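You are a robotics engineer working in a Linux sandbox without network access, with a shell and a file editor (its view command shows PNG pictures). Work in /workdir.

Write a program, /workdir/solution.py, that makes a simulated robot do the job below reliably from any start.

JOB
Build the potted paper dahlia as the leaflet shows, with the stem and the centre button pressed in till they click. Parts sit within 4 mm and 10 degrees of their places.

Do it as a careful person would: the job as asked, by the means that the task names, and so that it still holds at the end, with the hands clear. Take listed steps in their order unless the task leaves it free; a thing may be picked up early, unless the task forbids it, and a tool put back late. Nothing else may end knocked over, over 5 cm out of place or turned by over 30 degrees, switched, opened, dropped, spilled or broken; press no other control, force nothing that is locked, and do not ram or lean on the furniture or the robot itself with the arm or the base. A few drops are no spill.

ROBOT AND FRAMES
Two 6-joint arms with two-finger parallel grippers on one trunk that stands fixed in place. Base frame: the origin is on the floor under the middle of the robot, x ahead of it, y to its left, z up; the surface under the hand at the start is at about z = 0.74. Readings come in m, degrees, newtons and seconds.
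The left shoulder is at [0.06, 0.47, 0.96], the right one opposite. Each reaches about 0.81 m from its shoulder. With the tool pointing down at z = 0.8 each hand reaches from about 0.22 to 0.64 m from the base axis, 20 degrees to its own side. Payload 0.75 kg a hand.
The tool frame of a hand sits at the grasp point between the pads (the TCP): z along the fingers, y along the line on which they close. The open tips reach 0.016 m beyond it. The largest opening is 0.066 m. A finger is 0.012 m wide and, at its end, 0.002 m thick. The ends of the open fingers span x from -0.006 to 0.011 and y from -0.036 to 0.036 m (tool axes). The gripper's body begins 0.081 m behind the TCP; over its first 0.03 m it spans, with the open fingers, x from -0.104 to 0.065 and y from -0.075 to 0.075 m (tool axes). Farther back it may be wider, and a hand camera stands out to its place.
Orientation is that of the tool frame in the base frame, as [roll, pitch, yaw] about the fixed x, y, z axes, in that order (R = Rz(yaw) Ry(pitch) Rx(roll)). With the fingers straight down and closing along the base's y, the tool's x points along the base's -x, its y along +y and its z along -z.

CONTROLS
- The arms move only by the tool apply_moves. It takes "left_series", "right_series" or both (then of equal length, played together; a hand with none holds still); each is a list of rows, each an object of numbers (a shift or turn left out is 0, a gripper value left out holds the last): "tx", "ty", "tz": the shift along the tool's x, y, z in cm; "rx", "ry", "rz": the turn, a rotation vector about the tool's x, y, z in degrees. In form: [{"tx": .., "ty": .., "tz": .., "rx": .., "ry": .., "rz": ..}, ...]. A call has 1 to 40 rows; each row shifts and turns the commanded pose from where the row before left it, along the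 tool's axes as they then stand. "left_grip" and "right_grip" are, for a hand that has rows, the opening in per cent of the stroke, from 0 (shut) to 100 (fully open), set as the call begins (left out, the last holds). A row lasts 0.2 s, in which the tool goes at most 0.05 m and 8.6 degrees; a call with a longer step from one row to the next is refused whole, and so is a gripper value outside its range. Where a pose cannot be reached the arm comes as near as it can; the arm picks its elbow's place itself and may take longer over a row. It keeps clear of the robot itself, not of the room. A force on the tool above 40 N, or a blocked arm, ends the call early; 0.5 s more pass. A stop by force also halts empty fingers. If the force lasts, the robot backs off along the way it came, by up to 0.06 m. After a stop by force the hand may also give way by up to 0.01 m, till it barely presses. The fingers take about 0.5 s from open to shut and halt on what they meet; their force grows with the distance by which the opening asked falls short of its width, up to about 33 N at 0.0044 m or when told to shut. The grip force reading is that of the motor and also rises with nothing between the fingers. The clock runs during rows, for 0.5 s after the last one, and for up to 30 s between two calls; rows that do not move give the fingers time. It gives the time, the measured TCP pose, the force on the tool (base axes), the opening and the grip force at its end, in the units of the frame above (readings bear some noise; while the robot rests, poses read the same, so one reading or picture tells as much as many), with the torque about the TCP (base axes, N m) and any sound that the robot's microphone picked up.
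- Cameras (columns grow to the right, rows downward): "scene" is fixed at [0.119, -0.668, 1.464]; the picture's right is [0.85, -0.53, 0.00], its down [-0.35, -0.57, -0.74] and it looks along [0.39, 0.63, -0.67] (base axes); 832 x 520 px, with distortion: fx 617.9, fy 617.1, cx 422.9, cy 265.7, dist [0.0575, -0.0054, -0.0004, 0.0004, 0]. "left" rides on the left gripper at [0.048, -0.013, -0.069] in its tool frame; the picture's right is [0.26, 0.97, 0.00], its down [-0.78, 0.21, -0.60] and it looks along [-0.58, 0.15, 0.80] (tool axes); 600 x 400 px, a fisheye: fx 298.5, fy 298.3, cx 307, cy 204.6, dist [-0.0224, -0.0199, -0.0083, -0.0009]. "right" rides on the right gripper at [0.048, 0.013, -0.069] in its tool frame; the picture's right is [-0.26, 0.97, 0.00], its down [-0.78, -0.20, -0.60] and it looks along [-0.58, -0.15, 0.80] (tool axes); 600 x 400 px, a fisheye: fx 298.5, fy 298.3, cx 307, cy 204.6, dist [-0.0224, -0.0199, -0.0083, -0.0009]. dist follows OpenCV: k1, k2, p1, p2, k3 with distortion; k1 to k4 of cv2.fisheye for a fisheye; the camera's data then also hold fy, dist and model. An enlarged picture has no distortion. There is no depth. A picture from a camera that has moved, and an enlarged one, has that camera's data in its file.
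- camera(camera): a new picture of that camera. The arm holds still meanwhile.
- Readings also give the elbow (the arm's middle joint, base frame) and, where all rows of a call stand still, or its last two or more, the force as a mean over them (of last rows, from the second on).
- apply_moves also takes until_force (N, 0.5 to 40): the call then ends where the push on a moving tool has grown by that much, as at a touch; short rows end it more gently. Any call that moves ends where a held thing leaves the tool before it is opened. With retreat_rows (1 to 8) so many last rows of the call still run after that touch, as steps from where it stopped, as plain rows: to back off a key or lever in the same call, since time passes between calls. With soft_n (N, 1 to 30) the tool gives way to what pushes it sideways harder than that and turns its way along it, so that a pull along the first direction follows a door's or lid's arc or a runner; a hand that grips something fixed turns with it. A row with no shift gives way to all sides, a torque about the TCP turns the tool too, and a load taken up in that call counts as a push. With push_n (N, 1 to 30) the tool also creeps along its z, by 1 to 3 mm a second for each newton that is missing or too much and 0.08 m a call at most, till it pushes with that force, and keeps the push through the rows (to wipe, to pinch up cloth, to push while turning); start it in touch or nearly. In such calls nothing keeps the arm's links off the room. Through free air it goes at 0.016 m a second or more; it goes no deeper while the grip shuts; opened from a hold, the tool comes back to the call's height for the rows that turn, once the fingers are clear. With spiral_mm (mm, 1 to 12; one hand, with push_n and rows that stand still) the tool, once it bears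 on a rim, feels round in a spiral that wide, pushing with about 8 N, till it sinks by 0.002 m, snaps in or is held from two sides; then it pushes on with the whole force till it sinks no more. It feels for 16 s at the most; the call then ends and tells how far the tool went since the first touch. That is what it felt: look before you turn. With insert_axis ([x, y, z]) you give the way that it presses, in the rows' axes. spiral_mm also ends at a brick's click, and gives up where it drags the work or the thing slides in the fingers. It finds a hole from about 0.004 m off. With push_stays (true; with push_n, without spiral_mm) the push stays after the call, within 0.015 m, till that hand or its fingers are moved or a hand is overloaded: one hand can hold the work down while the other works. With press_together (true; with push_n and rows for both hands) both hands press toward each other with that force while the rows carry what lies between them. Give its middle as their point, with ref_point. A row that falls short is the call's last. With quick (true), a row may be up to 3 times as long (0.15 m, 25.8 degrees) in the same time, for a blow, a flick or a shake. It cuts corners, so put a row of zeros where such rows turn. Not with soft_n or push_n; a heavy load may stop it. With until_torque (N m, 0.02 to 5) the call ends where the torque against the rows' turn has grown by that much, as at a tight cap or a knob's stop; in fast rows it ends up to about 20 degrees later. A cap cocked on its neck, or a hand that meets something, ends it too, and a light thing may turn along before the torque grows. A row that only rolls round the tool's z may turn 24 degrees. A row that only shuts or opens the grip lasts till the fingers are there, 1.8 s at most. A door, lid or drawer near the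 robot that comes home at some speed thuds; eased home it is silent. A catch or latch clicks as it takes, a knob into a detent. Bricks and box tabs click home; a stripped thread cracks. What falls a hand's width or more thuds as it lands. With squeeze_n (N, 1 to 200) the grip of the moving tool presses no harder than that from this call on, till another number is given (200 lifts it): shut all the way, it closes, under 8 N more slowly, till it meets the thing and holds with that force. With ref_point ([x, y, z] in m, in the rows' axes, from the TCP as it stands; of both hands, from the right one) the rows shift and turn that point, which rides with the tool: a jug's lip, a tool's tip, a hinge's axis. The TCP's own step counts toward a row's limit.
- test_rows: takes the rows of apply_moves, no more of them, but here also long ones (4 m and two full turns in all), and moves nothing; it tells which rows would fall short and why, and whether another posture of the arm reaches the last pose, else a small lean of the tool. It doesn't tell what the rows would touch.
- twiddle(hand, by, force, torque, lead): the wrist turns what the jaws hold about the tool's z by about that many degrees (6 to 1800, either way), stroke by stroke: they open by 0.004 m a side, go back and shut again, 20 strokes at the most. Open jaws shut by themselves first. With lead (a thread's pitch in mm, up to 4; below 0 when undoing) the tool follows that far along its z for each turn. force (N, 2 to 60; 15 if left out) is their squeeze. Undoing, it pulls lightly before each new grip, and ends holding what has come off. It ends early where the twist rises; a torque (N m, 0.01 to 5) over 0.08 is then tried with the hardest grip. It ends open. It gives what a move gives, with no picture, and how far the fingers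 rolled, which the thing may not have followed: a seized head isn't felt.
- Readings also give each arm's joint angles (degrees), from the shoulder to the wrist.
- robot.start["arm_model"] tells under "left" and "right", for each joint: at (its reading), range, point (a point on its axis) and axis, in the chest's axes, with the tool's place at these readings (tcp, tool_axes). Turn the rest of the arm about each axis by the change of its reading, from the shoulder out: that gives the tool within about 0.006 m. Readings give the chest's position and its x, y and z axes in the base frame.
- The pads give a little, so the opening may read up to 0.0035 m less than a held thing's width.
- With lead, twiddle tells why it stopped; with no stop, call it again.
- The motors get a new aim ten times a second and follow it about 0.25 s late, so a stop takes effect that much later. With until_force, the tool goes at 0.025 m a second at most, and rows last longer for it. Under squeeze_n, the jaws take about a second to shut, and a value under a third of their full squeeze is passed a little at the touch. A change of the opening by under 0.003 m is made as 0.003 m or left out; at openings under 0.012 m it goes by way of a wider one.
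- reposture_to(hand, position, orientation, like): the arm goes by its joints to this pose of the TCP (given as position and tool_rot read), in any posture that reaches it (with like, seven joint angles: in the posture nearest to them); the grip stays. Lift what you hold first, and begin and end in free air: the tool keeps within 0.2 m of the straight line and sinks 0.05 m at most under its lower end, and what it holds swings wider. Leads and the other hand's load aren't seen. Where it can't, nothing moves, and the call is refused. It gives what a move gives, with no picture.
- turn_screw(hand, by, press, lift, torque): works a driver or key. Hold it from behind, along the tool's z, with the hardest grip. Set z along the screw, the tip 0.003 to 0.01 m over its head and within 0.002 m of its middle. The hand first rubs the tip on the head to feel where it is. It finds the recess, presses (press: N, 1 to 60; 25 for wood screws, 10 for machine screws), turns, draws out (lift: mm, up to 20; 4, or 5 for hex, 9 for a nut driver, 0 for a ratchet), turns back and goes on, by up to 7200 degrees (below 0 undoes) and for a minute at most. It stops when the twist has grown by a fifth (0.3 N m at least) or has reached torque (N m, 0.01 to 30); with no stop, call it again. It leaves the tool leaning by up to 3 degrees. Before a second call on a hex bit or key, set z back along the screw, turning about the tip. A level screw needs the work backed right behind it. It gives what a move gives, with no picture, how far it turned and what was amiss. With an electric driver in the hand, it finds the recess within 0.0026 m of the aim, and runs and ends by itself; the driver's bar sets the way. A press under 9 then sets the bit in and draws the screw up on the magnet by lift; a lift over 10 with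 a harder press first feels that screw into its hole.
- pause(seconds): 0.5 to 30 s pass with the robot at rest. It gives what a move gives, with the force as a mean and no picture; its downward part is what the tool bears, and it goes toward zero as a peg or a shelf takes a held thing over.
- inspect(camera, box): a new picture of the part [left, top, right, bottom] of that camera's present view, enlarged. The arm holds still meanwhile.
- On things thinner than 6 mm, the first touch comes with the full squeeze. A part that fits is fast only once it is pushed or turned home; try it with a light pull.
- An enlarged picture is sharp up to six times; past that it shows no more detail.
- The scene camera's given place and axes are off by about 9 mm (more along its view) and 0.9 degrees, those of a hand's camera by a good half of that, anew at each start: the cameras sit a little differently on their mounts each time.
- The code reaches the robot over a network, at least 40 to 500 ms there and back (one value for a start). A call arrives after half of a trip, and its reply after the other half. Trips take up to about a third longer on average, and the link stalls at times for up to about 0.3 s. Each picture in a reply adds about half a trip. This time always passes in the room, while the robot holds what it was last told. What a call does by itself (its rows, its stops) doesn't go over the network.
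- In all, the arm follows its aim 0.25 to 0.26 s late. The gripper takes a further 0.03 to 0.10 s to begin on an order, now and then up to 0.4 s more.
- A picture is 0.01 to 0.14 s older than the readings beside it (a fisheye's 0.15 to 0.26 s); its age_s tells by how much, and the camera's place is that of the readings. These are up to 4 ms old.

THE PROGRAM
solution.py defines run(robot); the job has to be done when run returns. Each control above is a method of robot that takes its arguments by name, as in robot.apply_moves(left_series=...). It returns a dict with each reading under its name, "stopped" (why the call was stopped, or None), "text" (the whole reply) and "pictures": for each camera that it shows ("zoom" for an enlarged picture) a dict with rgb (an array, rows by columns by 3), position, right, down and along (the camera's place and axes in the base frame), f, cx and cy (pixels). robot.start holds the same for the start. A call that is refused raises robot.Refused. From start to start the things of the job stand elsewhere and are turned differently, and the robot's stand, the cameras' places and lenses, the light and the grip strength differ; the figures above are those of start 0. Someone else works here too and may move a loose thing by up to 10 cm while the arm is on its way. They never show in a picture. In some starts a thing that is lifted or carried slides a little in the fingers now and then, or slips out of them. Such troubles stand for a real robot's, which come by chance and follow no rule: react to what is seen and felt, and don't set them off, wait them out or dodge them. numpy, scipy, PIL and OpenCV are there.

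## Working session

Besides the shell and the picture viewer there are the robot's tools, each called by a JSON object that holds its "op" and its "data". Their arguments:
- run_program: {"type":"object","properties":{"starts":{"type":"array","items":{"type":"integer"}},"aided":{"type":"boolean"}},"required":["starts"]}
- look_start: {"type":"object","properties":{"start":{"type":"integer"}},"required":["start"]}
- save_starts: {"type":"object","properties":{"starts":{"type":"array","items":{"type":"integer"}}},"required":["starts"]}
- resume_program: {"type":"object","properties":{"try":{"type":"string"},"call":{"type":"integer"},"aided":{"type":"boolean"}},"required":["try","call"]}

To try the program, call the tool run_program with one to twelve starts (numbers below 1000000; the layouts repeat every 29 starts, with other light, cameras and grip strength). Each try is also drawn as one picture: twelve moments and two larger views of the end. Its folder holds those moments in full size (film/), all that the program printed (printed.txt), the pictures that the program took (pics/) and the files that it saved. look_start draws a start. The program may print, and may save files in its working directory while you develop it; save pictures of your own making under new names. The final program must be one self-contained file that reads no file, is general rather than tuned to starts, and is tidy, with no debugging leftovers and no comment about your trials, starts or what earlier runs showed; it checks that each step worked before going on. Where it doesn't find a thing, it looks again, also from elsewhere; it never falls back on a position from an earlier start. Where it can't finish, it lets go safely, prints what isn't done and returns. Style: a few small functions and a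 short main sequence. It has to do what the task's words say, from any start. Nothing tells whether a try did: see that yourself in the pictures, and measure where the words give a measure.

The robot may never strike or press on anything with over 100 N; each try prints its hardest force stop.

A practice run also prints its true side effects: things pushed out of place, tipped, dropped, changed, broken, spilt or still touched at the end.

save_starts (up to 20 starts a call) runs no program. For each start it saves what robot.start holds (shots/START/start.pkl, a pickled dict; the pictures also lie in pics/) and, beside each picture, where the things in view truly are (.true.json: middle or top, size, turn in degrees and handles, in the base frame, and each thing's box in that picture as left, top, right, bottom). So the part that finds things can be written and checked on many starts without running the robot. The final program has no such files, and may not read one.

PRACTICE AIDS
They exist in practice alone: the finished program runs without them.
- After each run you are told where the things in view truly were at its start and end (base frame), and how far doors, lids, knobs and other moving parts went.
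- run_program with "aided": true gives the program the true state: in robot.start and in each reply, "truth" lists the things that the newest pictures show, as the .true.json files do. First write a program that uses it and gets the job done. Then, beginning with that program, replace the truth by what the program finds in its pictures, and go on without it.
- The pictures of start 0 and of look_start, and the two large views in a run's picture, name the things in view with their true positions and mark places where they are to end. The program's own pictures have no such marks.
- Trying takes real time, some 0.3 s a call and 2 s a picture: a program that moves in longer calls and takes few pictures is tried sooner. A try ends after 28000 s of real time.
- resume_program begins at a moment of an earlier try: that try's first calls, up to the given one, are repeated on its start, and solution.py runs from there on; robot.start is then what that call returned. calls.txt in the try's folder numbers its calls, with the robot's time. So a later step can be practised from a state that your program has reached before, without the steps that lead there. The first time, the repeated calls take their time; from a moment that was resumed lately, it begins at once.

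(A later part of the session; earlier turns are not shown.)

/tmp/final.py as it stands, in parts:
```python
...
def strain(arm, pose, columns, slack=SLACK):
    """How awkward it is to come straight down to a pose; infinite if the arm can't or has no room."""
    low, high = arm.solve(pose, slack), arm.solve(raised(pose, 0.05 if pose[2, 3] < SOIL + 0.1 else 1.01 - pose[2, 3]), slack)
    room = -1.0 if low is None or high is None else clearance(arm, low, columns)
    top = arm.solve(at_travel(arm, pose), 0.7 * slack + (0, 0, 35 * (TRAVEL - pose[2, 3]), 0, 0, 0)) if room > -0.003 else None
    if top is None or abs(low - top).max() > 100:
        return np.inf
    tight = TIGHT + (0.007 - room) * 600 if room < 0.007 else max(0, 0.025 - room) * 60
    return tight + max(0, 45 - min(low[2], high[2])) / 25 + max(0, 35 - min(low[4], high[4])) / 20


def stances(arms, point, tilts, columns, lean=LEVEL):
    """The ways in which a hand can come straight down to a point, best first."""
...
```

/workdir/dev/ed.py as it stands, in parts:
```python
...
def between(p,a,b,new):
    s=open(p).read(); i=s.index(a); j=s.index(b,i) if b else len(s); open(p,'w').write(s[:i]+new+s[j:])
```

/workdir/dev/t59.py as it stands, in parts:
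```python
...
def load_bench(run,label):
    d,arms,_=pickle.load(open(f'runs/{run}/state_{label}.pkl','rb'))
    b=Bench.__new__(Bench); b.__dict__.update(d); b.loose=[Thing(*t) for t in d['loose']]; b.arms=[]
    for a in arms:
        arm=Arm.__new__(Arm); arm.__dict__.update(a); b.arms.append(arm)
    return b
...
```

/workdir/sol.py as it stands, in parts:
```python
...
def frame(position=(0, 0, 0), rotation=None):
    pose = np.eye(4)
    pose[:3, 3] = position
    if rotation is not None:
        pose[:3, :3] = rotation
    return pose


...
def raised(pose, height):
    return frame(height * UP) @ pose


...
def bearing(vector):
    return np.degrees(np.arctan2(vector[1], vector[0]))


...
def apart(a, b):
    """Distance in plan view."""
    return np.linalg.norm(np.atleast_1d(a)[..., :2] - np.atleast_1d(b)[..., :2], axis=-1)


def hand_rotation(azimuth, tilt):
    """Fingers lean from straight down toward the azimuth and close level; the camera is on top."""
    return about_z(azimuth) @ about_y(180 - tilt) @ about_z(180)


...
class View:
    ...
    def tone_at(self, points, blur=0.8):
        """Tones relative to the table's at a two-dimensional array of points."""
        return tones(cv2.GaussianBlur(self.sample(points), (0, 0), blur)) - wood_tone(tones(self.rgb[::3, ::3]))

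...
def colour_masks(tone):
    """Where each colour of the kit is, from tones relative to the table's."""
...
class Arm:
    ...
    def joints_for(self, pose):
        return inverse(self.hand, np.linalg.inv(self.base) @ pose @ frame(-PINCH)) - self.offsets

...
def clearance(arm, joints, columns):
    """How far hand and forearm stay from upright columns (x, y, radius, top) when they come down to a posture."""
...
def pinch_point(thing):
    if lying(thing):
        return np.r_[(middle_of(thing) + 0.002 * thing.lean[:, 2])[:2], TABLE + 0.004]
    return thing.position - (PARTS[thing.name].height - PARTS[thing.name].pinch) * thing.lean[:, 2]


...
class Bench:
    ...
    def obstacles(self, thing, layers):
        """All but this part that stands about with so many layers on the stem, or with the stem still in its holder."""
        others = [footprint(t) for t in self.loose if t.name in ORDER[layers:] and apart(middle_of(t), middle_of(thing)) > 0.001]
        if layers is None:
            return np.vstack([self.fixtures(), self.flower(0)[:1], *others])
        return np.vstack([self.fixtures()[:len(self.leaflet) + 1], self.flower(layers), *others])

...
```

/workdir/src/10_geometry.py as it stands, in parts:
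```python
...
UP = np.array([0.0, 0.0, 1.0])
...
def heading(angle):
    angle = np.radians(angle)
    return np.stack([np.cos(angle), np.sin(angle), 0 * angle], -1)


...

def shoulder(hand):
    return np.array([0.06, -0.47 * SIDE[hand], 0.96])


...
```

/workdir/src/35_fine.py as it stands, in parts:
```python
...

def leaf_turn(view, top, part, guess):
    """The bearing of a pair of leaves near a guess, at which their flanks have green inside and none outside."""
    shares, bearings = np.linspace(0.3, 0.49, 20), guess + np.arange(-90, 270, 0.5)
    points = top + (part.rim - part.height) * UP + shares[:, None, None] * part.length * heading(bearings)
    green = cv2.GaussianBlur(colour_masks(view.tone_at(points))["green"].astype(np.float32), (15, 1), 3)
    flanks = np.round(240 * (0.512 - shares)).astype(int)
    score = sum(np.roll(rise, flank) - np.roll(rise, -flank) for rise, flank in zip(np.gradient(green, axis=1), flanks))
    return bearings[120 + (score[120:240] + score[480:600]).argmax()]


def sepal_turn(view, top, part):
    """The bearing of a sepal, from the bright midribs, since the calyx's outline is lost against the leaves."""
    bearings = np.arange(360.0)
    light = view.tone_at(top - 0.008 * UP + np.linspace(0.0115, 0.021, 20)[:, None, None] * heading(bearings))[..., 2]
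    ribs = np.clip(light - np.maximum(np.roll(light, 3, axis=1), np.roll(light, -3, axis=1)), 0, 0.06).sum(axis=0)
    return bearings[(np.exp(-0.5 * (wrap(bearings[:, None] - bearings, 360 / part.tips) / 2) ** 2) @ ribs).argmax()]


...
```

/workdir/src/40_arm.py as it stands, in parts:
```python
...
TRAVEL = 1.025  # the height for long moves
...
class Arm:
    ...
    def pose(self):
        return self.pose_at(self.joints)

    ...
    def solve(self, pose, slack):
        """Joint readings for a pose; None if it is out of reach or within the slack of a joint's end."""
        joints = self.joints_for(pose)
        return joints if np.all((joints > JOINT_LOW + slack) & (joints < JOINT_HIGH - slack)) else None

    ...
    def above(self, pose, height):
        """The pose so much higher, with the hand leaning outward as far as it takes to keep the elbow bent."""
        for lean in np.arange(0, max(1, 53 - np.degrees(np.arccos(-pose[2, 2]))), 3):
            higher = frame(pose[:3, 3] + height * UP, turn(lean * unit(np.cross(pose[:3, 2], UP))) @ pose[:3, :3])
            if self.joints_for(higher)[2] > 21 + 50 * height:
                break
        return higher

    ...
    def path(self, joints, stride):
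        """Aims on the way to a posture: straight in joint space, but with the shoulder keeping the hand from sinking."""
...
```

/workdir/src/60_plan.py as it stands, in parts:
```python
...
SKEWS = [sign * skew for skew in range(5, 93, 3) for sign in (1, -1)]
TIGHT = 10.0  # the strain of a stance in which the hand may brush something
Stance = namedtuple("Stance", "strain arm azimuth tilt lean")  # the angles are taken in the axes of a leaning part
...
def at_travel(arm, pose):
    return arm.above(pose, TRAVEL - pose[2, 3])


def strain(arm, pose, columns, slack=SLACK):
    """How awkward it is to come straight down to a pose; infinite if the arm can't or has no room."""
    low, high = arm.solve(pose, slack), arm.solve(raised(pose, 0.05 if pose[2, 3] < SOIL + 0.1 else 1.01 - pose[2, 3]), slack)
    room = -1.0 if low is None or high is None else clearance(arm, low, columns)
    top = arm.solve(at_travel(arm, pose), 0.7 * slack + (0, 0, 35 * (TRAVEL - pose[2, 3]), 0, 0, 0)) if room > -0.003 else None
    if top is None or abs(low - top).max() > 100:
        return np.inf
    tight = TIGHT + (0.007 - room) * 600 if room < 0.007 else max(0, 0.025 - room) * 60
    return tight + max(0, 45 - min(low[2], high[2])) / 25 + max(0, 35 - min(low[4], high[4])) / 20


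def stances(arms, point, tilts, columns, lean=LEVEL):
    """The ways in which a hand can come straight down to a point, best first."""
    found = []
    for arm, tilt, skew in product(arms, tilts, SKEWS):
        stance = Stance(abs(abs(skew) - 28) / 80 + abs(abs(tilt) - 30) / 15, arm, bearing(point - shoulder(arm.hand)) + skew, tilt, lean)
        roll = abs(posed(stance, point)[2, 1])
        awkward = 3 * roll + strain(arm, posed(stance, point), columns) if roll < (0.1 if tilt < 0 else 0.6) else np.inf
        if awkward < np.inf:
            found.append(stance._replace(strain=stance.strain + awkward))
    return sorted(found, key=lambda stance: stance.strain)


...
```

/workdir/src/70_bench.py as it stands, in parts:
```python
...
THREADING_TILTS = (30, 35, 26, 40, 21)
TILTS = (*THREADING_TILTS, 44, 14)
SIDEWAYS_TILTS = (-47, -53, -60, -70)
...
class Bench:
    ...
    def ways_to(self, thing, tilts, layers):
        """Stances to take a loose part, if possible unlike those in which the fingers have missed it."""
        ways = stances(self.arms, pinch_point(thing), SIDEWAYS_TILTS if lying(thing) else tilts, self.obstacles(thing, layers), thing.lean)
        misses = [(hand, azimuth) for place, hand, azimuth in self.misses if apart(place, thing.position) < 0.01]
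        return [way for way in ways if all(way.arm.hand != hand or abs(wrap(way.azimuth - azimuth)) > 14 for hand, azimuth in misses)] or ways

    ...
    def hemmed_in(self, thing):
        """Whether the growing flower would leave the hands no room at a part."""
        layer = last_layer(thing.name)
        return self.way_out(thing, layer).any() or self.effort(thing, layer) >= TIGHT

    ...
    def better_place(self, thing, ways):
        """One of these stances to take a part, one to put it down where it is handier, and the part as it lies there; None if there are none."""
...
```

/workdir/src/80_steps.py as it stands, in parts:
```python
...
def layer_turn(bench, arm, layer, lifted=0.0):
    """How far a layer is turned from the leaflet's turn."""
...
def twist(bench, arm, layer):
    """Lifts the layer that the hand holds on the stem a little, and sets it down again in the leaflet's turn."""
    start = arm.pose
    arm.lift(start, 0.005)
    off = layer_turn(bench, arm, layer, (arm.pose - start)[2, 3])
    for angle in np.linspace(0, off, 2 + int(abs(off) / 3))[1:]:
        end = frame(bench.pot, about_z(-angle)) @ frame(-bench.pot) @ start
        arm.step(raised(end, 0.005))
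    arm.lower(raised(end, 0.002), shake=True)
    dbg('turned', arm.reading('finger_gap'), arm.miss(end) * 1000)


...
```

```bash
cd /workdir && python - <<'EOF'
import sys; sys.path.insert(0,'dev'); from ed import *
between('src/35_fine.py','def leaf_turn(','def sepal_turn','''def leaf_turn(view, top, part, guess):
    """The bearing of a pair of leaves, at which their flanks have green inside and none outside; in doubt, the one nearer to the guess."""
    shares, offs = np.linspace(0.3, 0.49, 20), np.arange(-90, 270, 0.5)
    points = top + (part.rim - part.height) * UP + shares[:, None, None] * part.length * heading(guess + offs)
    green = cv2.GaussianBlur(colour_masks(view.tone_at(points))["green"].astype(np.float32), (15, 1), 3)
    flanks = np.round(240 * (0.512 - shares)).astype(int)
    score = sum(np.roll(rise, flank) - np.roll(rise, -flank) for rise, flank in zip(np.gradient(green, axis=1), flanks))
    return guess + offs[((score[:360] + score[360:]) * (2 + np.cos(np.radians(offs[:360])))).argmax()]


''')
sub('src/80_steps.py',("""    off = layer_turn(bench, arm, layer, (arm.pose - start)[2, 3])
""","""    off = np.clip(layer_turn(bench, arm, layer, (arm.pose - start)[2, 3]), -25, 25)
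"""))
sub('src/40_arm.py',("""        for lean in np.arange(0, max(1, 53 - np.degrees(np.arccos(-pose[2, 2]))), 3):
""","""        for lean in np.arange(0, 68 - tilt_of(pose) if tilt_of(pose) < 50 else 1, 3):
"""))
sub('src/10_geometry.py',("""def shoulder(hand):""","""def tilt_of(pose):
    return np.degrees(np.arccos(-pose[2, 2]))


def shoulder(hand):"""))
between('src/60_plan.py','    top = arm.solve(at_travel','def stances(','''    start = at_travel(arm, pose) if room > -0.003 else None
    top = None if start is None else arm.solve(start, 0.7 * slack + (0, 0, 35 * (TRAVEL - pose[2, 3]), 0, 0, 0))
    if top is None or abs(low - top).max() > 100:
        return np.inf
    tight = TIGHT + (0.007 - room) * 600 if room < 0.007 else max(0, 0.025 - room) * 60
    stretched = tilt_of(start) > max(53, tilt_of(pose) + 1)
    return max(tight, TIGHT * stretched) + max(0, 45 - min(low[2], high[2])) / 25 + max(0, 35 - min(low[4], high[4])) / 20


''')
sub('src/60_plan.py',("TIGHT = 10.0  # the strain of a stance in which the hand may brush something","TIGHT = 10.0  # the strain of a stance in which the hand may brush something or the arm is at full stretch"))
sub('src/70_bench.py',("TILTS = (*THREADING_TILTS, 44, 14)","TILTS = (*THREADING_TILTS, 44, 14, 47)"))
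EOF
dev/mksol.sh; cat > dev/t61.py <<'EOF'
import sys; sys.path.insert(0,'/workdir/dev'); from t59 import *
import time
for lab in ('planted','12'):
  b=load_bench('044_start126',lab)
  for t in b.loose:
    if t.name in('cream ring','felt disc'):
      if t.name=='felt disc': t=t._replace(position=np.array([0.6,0.048,0.751])); b.loose=[x for x in b.loose if x.name!='felt disc']
      t0=time.time(); w=b.ways_to(t,TILTS,b.layers); print(lab,t.name,t.position,[(x.arm.hand,round(x.strain,1),round(x.azimuth),x.tilt) for x in w[:8]],b.hemmed_in(t))
      p=b.better_place(t,w); print('   ',p and (p[0].arm.hand,p[0].tilt,p[1].strain,p[2].position),time.time()-t0)
EOF
python dev/t61.py; sed -i 's/v,e=loadv(f); part=PARTS\[m.group(1)+. leaves.\]; s=profile(v,e\[.top.\],part); b=s.argmax()\/2/v,e=loadv(f); part=PARTS[m.group(1)+" leaves"]; s=profile(v,e["top"],part); b=leaf_turn(v,e["top"],part,e["turn"])/' dev/t58.py; python dev/t58.py
```

```text
planted cream ring [0.643 0.005 0.751] [] True
    None 0.47559595108032227
planted felt disc [0.6   0.048 0.751] [('left', np.float64(14.6), -61, 30), ('left', np.float64(14.9), -70, 35), ('left', np.float64(14.9), -58, 30), ('left', np.float64(15.2), -55, 30), ('left', np.float64(15.3), -33, 30), ('left', np.float64(15.3), -67, 35), ('left', np.float64(15.4), -52, 30), ('left', np.float64(15.6), -64, 35)] True
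    ('left', 30, np.float64(1.2215631337146289), array([ 0.31 , -0.025,  0.751])) 1.0252461433410645
12 cream ring [0.643 0.004 0.75 ] [] True
    None 0.26230406761169434
large True 352 err [0.5 1.  1.5 2. ] best [4.98 5.23 7.21 9.03] second [1.91 2.48 2.61 2.94]
    033_start31/v/084_seated.pkl [ 1.   9.3  0.  15. ]
    033_start42/v/043_seated.pkl [ 0.   9.2  0.  14. ]
    044_start135/v/043_seated.pkl [ -0.5   9.1   0.  -38. ]
    044_start135/v/049_seated.pkl [ -0.5   8.3   0.  -54. ]
    044_start135/v/057_seated.pkl [ -0.5   8.5   1.9 -54. ]
    044_start135/v/064_seated.pkl [ -0.5   7.5   1.5 -54. ]
    044_start135/v/072_seated.pkl [ -0.5   8.5   1.7 -55. ]
large False 50 err [0.3 0.6 1.4 1.9] best [3.17 3.47 4.53 6.27] second [0.36 0.75 0.94 0.97]
small True 81 err [0.5 1.5 2.6 3. ] best [2.31 2.35 4.78 8.13] second [3.38 3.75 3.8  3.83]
    034_start43/v/059_seated.pkl [ 1.   3.2  1.2 15. ]
    034_start44/v/123_seated.pkl [  0.    4.5   1.4 -18. ]
    036_start58/v/058_seated.pkl [-3.   4.7  3.8 -0.5]
    036_start75/v/060_seated.pkl [-0.5  6.9  1.6 21. ]
    042_start95/v/058_seated.pkl [ 2.5  4.   2.2 13.5]
    042_start97/v/062_seated.pkl [  0.5   3.    1.7 -19. ]
    044_start116/v/058_seated.pkl [2.  4.8 3.5 0.5]
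small False 53 err [0.4 0.8 1.6 1.9] best [3.63 3.73 4.7  6.3 ] second [0.05 0.56 0.95 1.  ]
```

```bash
cd /workdir && cat > dev/t62.py <<'EOF'
import sys; sys.path.insert(0,'/workdir/dev'); from t59 import *
np.set_printoptions(precision=1,suppress=True,linewidth=200)
b=load_bench('044_start126','planted')
t=[t for t in b.loose if t.name=='cream ring'][0]
for arm in b.arms:
  print(arm.hand,arm.offsets,arm.base[:3,3]*1000,apart(t.position,shoulder(arm.hand))*1000)
  for tilt in (44,47):
    for skew in (-11,-5,0,5,11):
        pose=frame(pinch_point(t),hand_rotation(bearing(t.position-shoulder(arm.hand))+skew,tilt))
        top=at_travel(arm,pose); q=arm.joints_for(pose)
        print(tilt,skew,q,arm.joints_for(raised(pose,.05)),arm.joints_for(top),'%.0f'%tilt_of(top),'%.1f'%(clearance(arm,q,b.obstacles(t,0))*1000),'%.1f'%(clearance(arm,q,b.obstacles(t,12))*1000))
EOF
python dev/t62.py
```

```text
left [-0.2 -0.4 -0.2  1.4  1.5 -1.4] [-7.4 -1.9  2.1] 746.3114474583147
44 -11 [ 36.2  80.9  18.3  13.1  37.3 159.7] [ 36.2  73.2  24.4  12.6  38.9 160.4] [ 35.4  47.8  40.4  21.8  31.6 154.3] 62 -1.3 -24.6
44 -5 [ 37.6  78.1  24.2   5.5  32.9 170.9] [ 37.7  71.3  28.3   5.   35.6 171.5] [ 37.5  48.9  36.5   7.3  34.9 170.6] 59 -14.8 -39.3
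44 0 [  38.9   77.5   25.3   -2.2   32.  -178.3] [  38.9   70.9   29.1   -2.2   34.8 -178.3] [  39.1   48.5   37.3   -2.3   34.  -178.2] 59 -25.0 -42.0
44 5 [  40.1   78.1   24.1   -9.8   33.  -167.5] [  40.2   71.3   28.2   -9.4   35.7 -168. ] [  40.7   48.9   36.5  -11.9   35.  -167. ] 59 -25.0 -42.0
44 11 [  41.6   81.2   17.8  -17.2   37.6 -156.6] [  41.6   73.3   24.2  -16.8   39.1 -157.1] [  42.8   47.9   40.3  -26.4   31.9 -150.6] 62 -25.0 -42.0
47 -11 [ 36.   75.9  30.1  18.5  28.1 154. ] [ 36.   69.3  33.8  16.9  30.9 155.9] [ 35.4  47.8  40.4  21.8  31.6 154.3] 62 -0.3 -27.0
47 -5 [ 37.6  74.5  33.1   8.2  24.7 168.1] [ 37.6  68.   36.4   7.2  27.8 169.3] [ 37.5  48.9  36.5   7.3  34.9 170.6] 59 -14.6 -38.8
47 0 [  38.9   74.1   33.9   -2.4   23.8 -178.1] [  38.9   67.7   37.    -2.3   27.  -178.1] [  39.1   48.5   37.3   -2.3   34.  -178.2] 59 -25.0 -42.0
47 5 [  40.2   74.5   33.1  -12.8   24.8 -164.4] [  40.2   68.1   36.4  -11.8   27.9 -165.5] [  40.7   48.9   36.5  -11.9   35.  -167. ] 59 -25.0 -42.0
47 11 [  41.8   76.1   29.9  -22.9   28.4 -150.5] [  41.8   69.4   33.6  -21.3   31.1 -152.4] [  42.8   47.9   40.3  -26.4   31.9 -150.6] 62 -27.3 -42.0
right [ 0.   0.4 -0.3 -0.5  1.8 -2.5] [-3.   2.8  3.3] 752.034603245228
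44 -11 [  41.8   84.    11.7  -14.    40.3 -156.9] [  41.9   79.3   11.7  -12.9   44.9 -158.5] [  42.9   50.3   35.4  -22.7   33.6 -151.5] 62 10.7 -29.0
44 -5 [  40.4   84.    11.7   -6.5   39.  -167.9] [  40.4   79.3   11.7   -5.9   43.6 -168.7] [  41.    48.7   38.4  -11.3   29.8 -164.5] 62 20.7 -25.5
44 0 [  39.2   84.    11.7    0.1   38.6 -177.4] [  39.2   77.2   15.9    0.1   41.2 -177.4] [  39.3   48.3   39.2   -0.1   28.8 -177.2] 62 29.7 -18.7
44 5 [ 37.9  84.   11.7   6.7  38.9 173.1] [ 38.   79.3  11.7   6.2  43.6 173.8] [ 37.6  48.7  38.5  11.3  29.8 169.9] 62 19.5 -11.1
44 11 [ 36.5  84.   11.7  14.3  40.3 162.1] [ 36.5  79.3  11.7  13.2  44.9 163.6] [ 35.6  50.2  35.4  22.7  33.4 156.8] 62 9.8 -0.9
47 -11 [  42.    81.5   18.4  -17.5   33.5 -153.3] [  42.    73.1   25.7  -17.1   34.5 -153.8] [  42.9   50.3   35.4  -22.7   33.6 -151.5] 62 7.4 -29.0
47 -5 [  40.5   78.4   24.7   -9.1   28.7 -165.1] [  40.5   71.2   29.7   -8.5   30.9 -165.8] [  41.    48.7   38.4  -11.3   29.8 -164.5] 62 17.5 -26.0
47 0 [  39.2   77.8   25.9    0.    27.6 -177.3] [  39.2   70.7   30.6    0.    30.  -177.3] [  39.3   48.3   39.2   -0.1   28.8 -177.2] 62 26.1 -18.5
47 5 [ 37.9  78.3  24.7   9.2  28.6 170.5] [ 37.9  71.1  29.7   8.6  30.9 171.2] [ 37.6  48.7  38.5  11.3  29.8 169.9] 62 14.7 -10.4
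47 11 [ 36.3  81.3  18.6  17.8  33.4 158.5] [ 36.3  73.   25.9  17.3  34.4 159.1] [ 35.6  50.2  35.4  22.7  33.4 156.8] 62 3.6 -0.3
```

```bash
cd /workdir && python - <<'EOF'
import sys; sys.path.insert(0,'dev'); from ed import *
sub('src/40_arm.py',("""        for lean in np.arange(0, 68 - tilt_of(pose) if tilt_of(pose) < 50 else 1, 3):
""","""        for lean in np.arange(0, max(1, 53 - np.degrees(np.arccos(-pose[2, 2]))), 3):
"""))
sub('src/10_geometry.py',("""def tilt_of(pose):
    return np.degrees(np.arccos(-pose[2, 2]))


""",""))
between('src/60_plan.py','    start = at_travel','def stances(','''    top = arm.solve(at_travel(arm, pose), 0.7 * slack + (0, 0, 35 * (TRAVEL - pose[2, 3]), 0, 0, 0)) if room > -0.003 else None
    if top is None or abs(low - top).max() > 100:
        return np.inf
    tight = TIGHT + (0.007 - room) * 600 if room < 0.007 else max(0, 0.025 - room) * 60
    return tight + max(0, 45 - min(low[2], high[2])) / 25 + max(0, 35 - min(low[4], high[4])) / 20


''')
sub('src/60_plan.py',(" or the arm is at full stretch",""))
sub('src/70_bench.py',("TILTS = (*THREADING_TILTS, 44, 14, 47)","TILTS = (*THREADING_TILTS, 44, 14)"))
EOF
python dev/final.py && python -m py_compile solution.py && diff <(grep -v "^\s*dbg" runs/044_start116/solution.py | head -1690) solution.py | head -80; grep -n "#" solution.py | grep -v "# ------" | cut -c1-170
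```

```text
unused in rest {'self'}
never used: set()
undefined: set() unused imports: set()
1683 lines; longest 154
217,218d216
< 
< 
433,435c431,433
<     """The bearing of a pair of leaves near a guess, at which their flanks have green inside and none outside."""
<     shares, bearings = np.linspace(0.3, 0.49, 20), guess + np.arange(-90, 270, 0.5)
<     points = top + (part.rim - part.height) * UP + shares[:, None, None] * part.length * heading(bearings)
---
>     """The bearing of a pair of leaves, at which their flanks have green inside and none outside; in doubt, the one nearer to the guess."""
>     shares, offs = np.linspace(0.3, 0.49, 20), np.arange(-90, 270, 0.5)
>     points = top + (part.rim - part.height) * UP + shares[:, None, None] * part.length * heading(guess + offs)
439c437
<     return bearings[120 + (score[120:240] + score[480:600]).argmax()]
---
>     return guess + offs[((score[:360] + score[360:]) * (2 + np.cos(np.radians(offs[:360])))).argmax()]
1561c1559
<     off = layer_turn(bench, arm, layer, (arm.pose - start)[2, 3])
---
>     off = np.clip(layer_turn(bench, arm, layer, (arm.pose - start)[2, 3]), -25, 25)
1686,1690d1683
< 
< 
< import pickle, os, time
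< from PIL import Image
< np.set_printoptions(precision=2, suppress=True, linewidth=200)
20:PLASTER, SOIL = TABLE + 0.047, TABLE + 0.049  # the top of the pot's filling, and where the first layer rests
23:BORE, BORE_MOUTH, POT_MOUTH = 0.0044, 0.005, 0.0059  # radii
25:# length, width: outline seen from above; rim: its height; hub: radius; pinch: height to grip at;
26:# tips: how many leaves or petals; turn: of a tip against the large leaves, as in the leaflet
46:# the hubs' tones relative to the table's
57:SLACK = np.array([5, 1.7, 10, 45, 14, 4])  # what a plan leaves free of these ranges
574:PINCH = np.array([-0.002, 0.0, 0.016])  # the fingertips' lowest corner, in tool axes
576:TRAVEL = 1.025  # the height for long moves
577:SAG = np.array([0.0, 0.95, 0.55, 0.0, 0.1, 0.0])  # how far the joints usually hang from their aims
578:FRICTION = np.array([0.15, 0.65, 0.45, 0.2, 0.25, 0.3])  # and how far they trail them on top of that
579:SOFTNESS = np.degrees(1 / np.array([100, 350, 305, 53, 90, 50]))  # degrees that they give for a newton metre
589:    reply = None  # the newest readings, which hold both arms
596:        self.focus = np.zeros(3)  # the point, in the hand's axes, that short moves steer
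597:        self.origin = None  # the pose in which it took what it holds
599:        self.shots = [(self.read_pose, robot.start["pictures"][hand])]  # whole pictures, each with the pose that was read
675:        with suppress(self.robot.Refused):  # so close to the other arm, the next move has to make do without
722:        self.drift = self.drift * (0.35, 0.35, 0.0)  # most of it came from friction on the way down
772:# likely errors of the joints' zeros, the arm's foot (shift, turn) and the camera's mount (shift, turn)
848:DECK_FRONT, DECK_TOP = 0.186, 0.84  # the robot's own deck, which it keeps clear of
850:TIGHT = 10.0  # the strain of a stance in which the hand may brush something
851:Stance = namedtuple("Stance", "strain arm azimuth tilt lean")  # the angles are taken in the axes of a leaning part
941:# x, y (to the hand's own side), z, skew and tilt of the poses from which the table is surveyed
948:GUIDED = 0.085  # how far a hand can go down the stem before its camera comes near the top
966:        self.misses = []  # place, hand and azimuth of each grasp that failed
969:        self.handled, self.offered = None, False  # the name of the part that was taken last, and whether it has got to the stem
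1024:            self.built = self.built[:-1]  # the top layer has come off again
1210:STEM_GRIP = frame((-0.004, 0, 0.008))  # from the stem's axis to the fingertips
1365:HUB_AHEAD = 0.0025  # of the fingertips' lowest corner, so that it lies well on the pads
1420:    if part.rim > 0.015:  # in a narrow cup of petals the fingers get deeper when they are nearly shut
1585:    with suppress(Mishap):  # a layer that slips stays on the stem and is looked at again
1640:MISHAPS = 12  # how many are put up with
1680:        except (Mishap, robot.Refused, ValueError) as mishap:  # the last comes from a picture with nothing in it to fit
```

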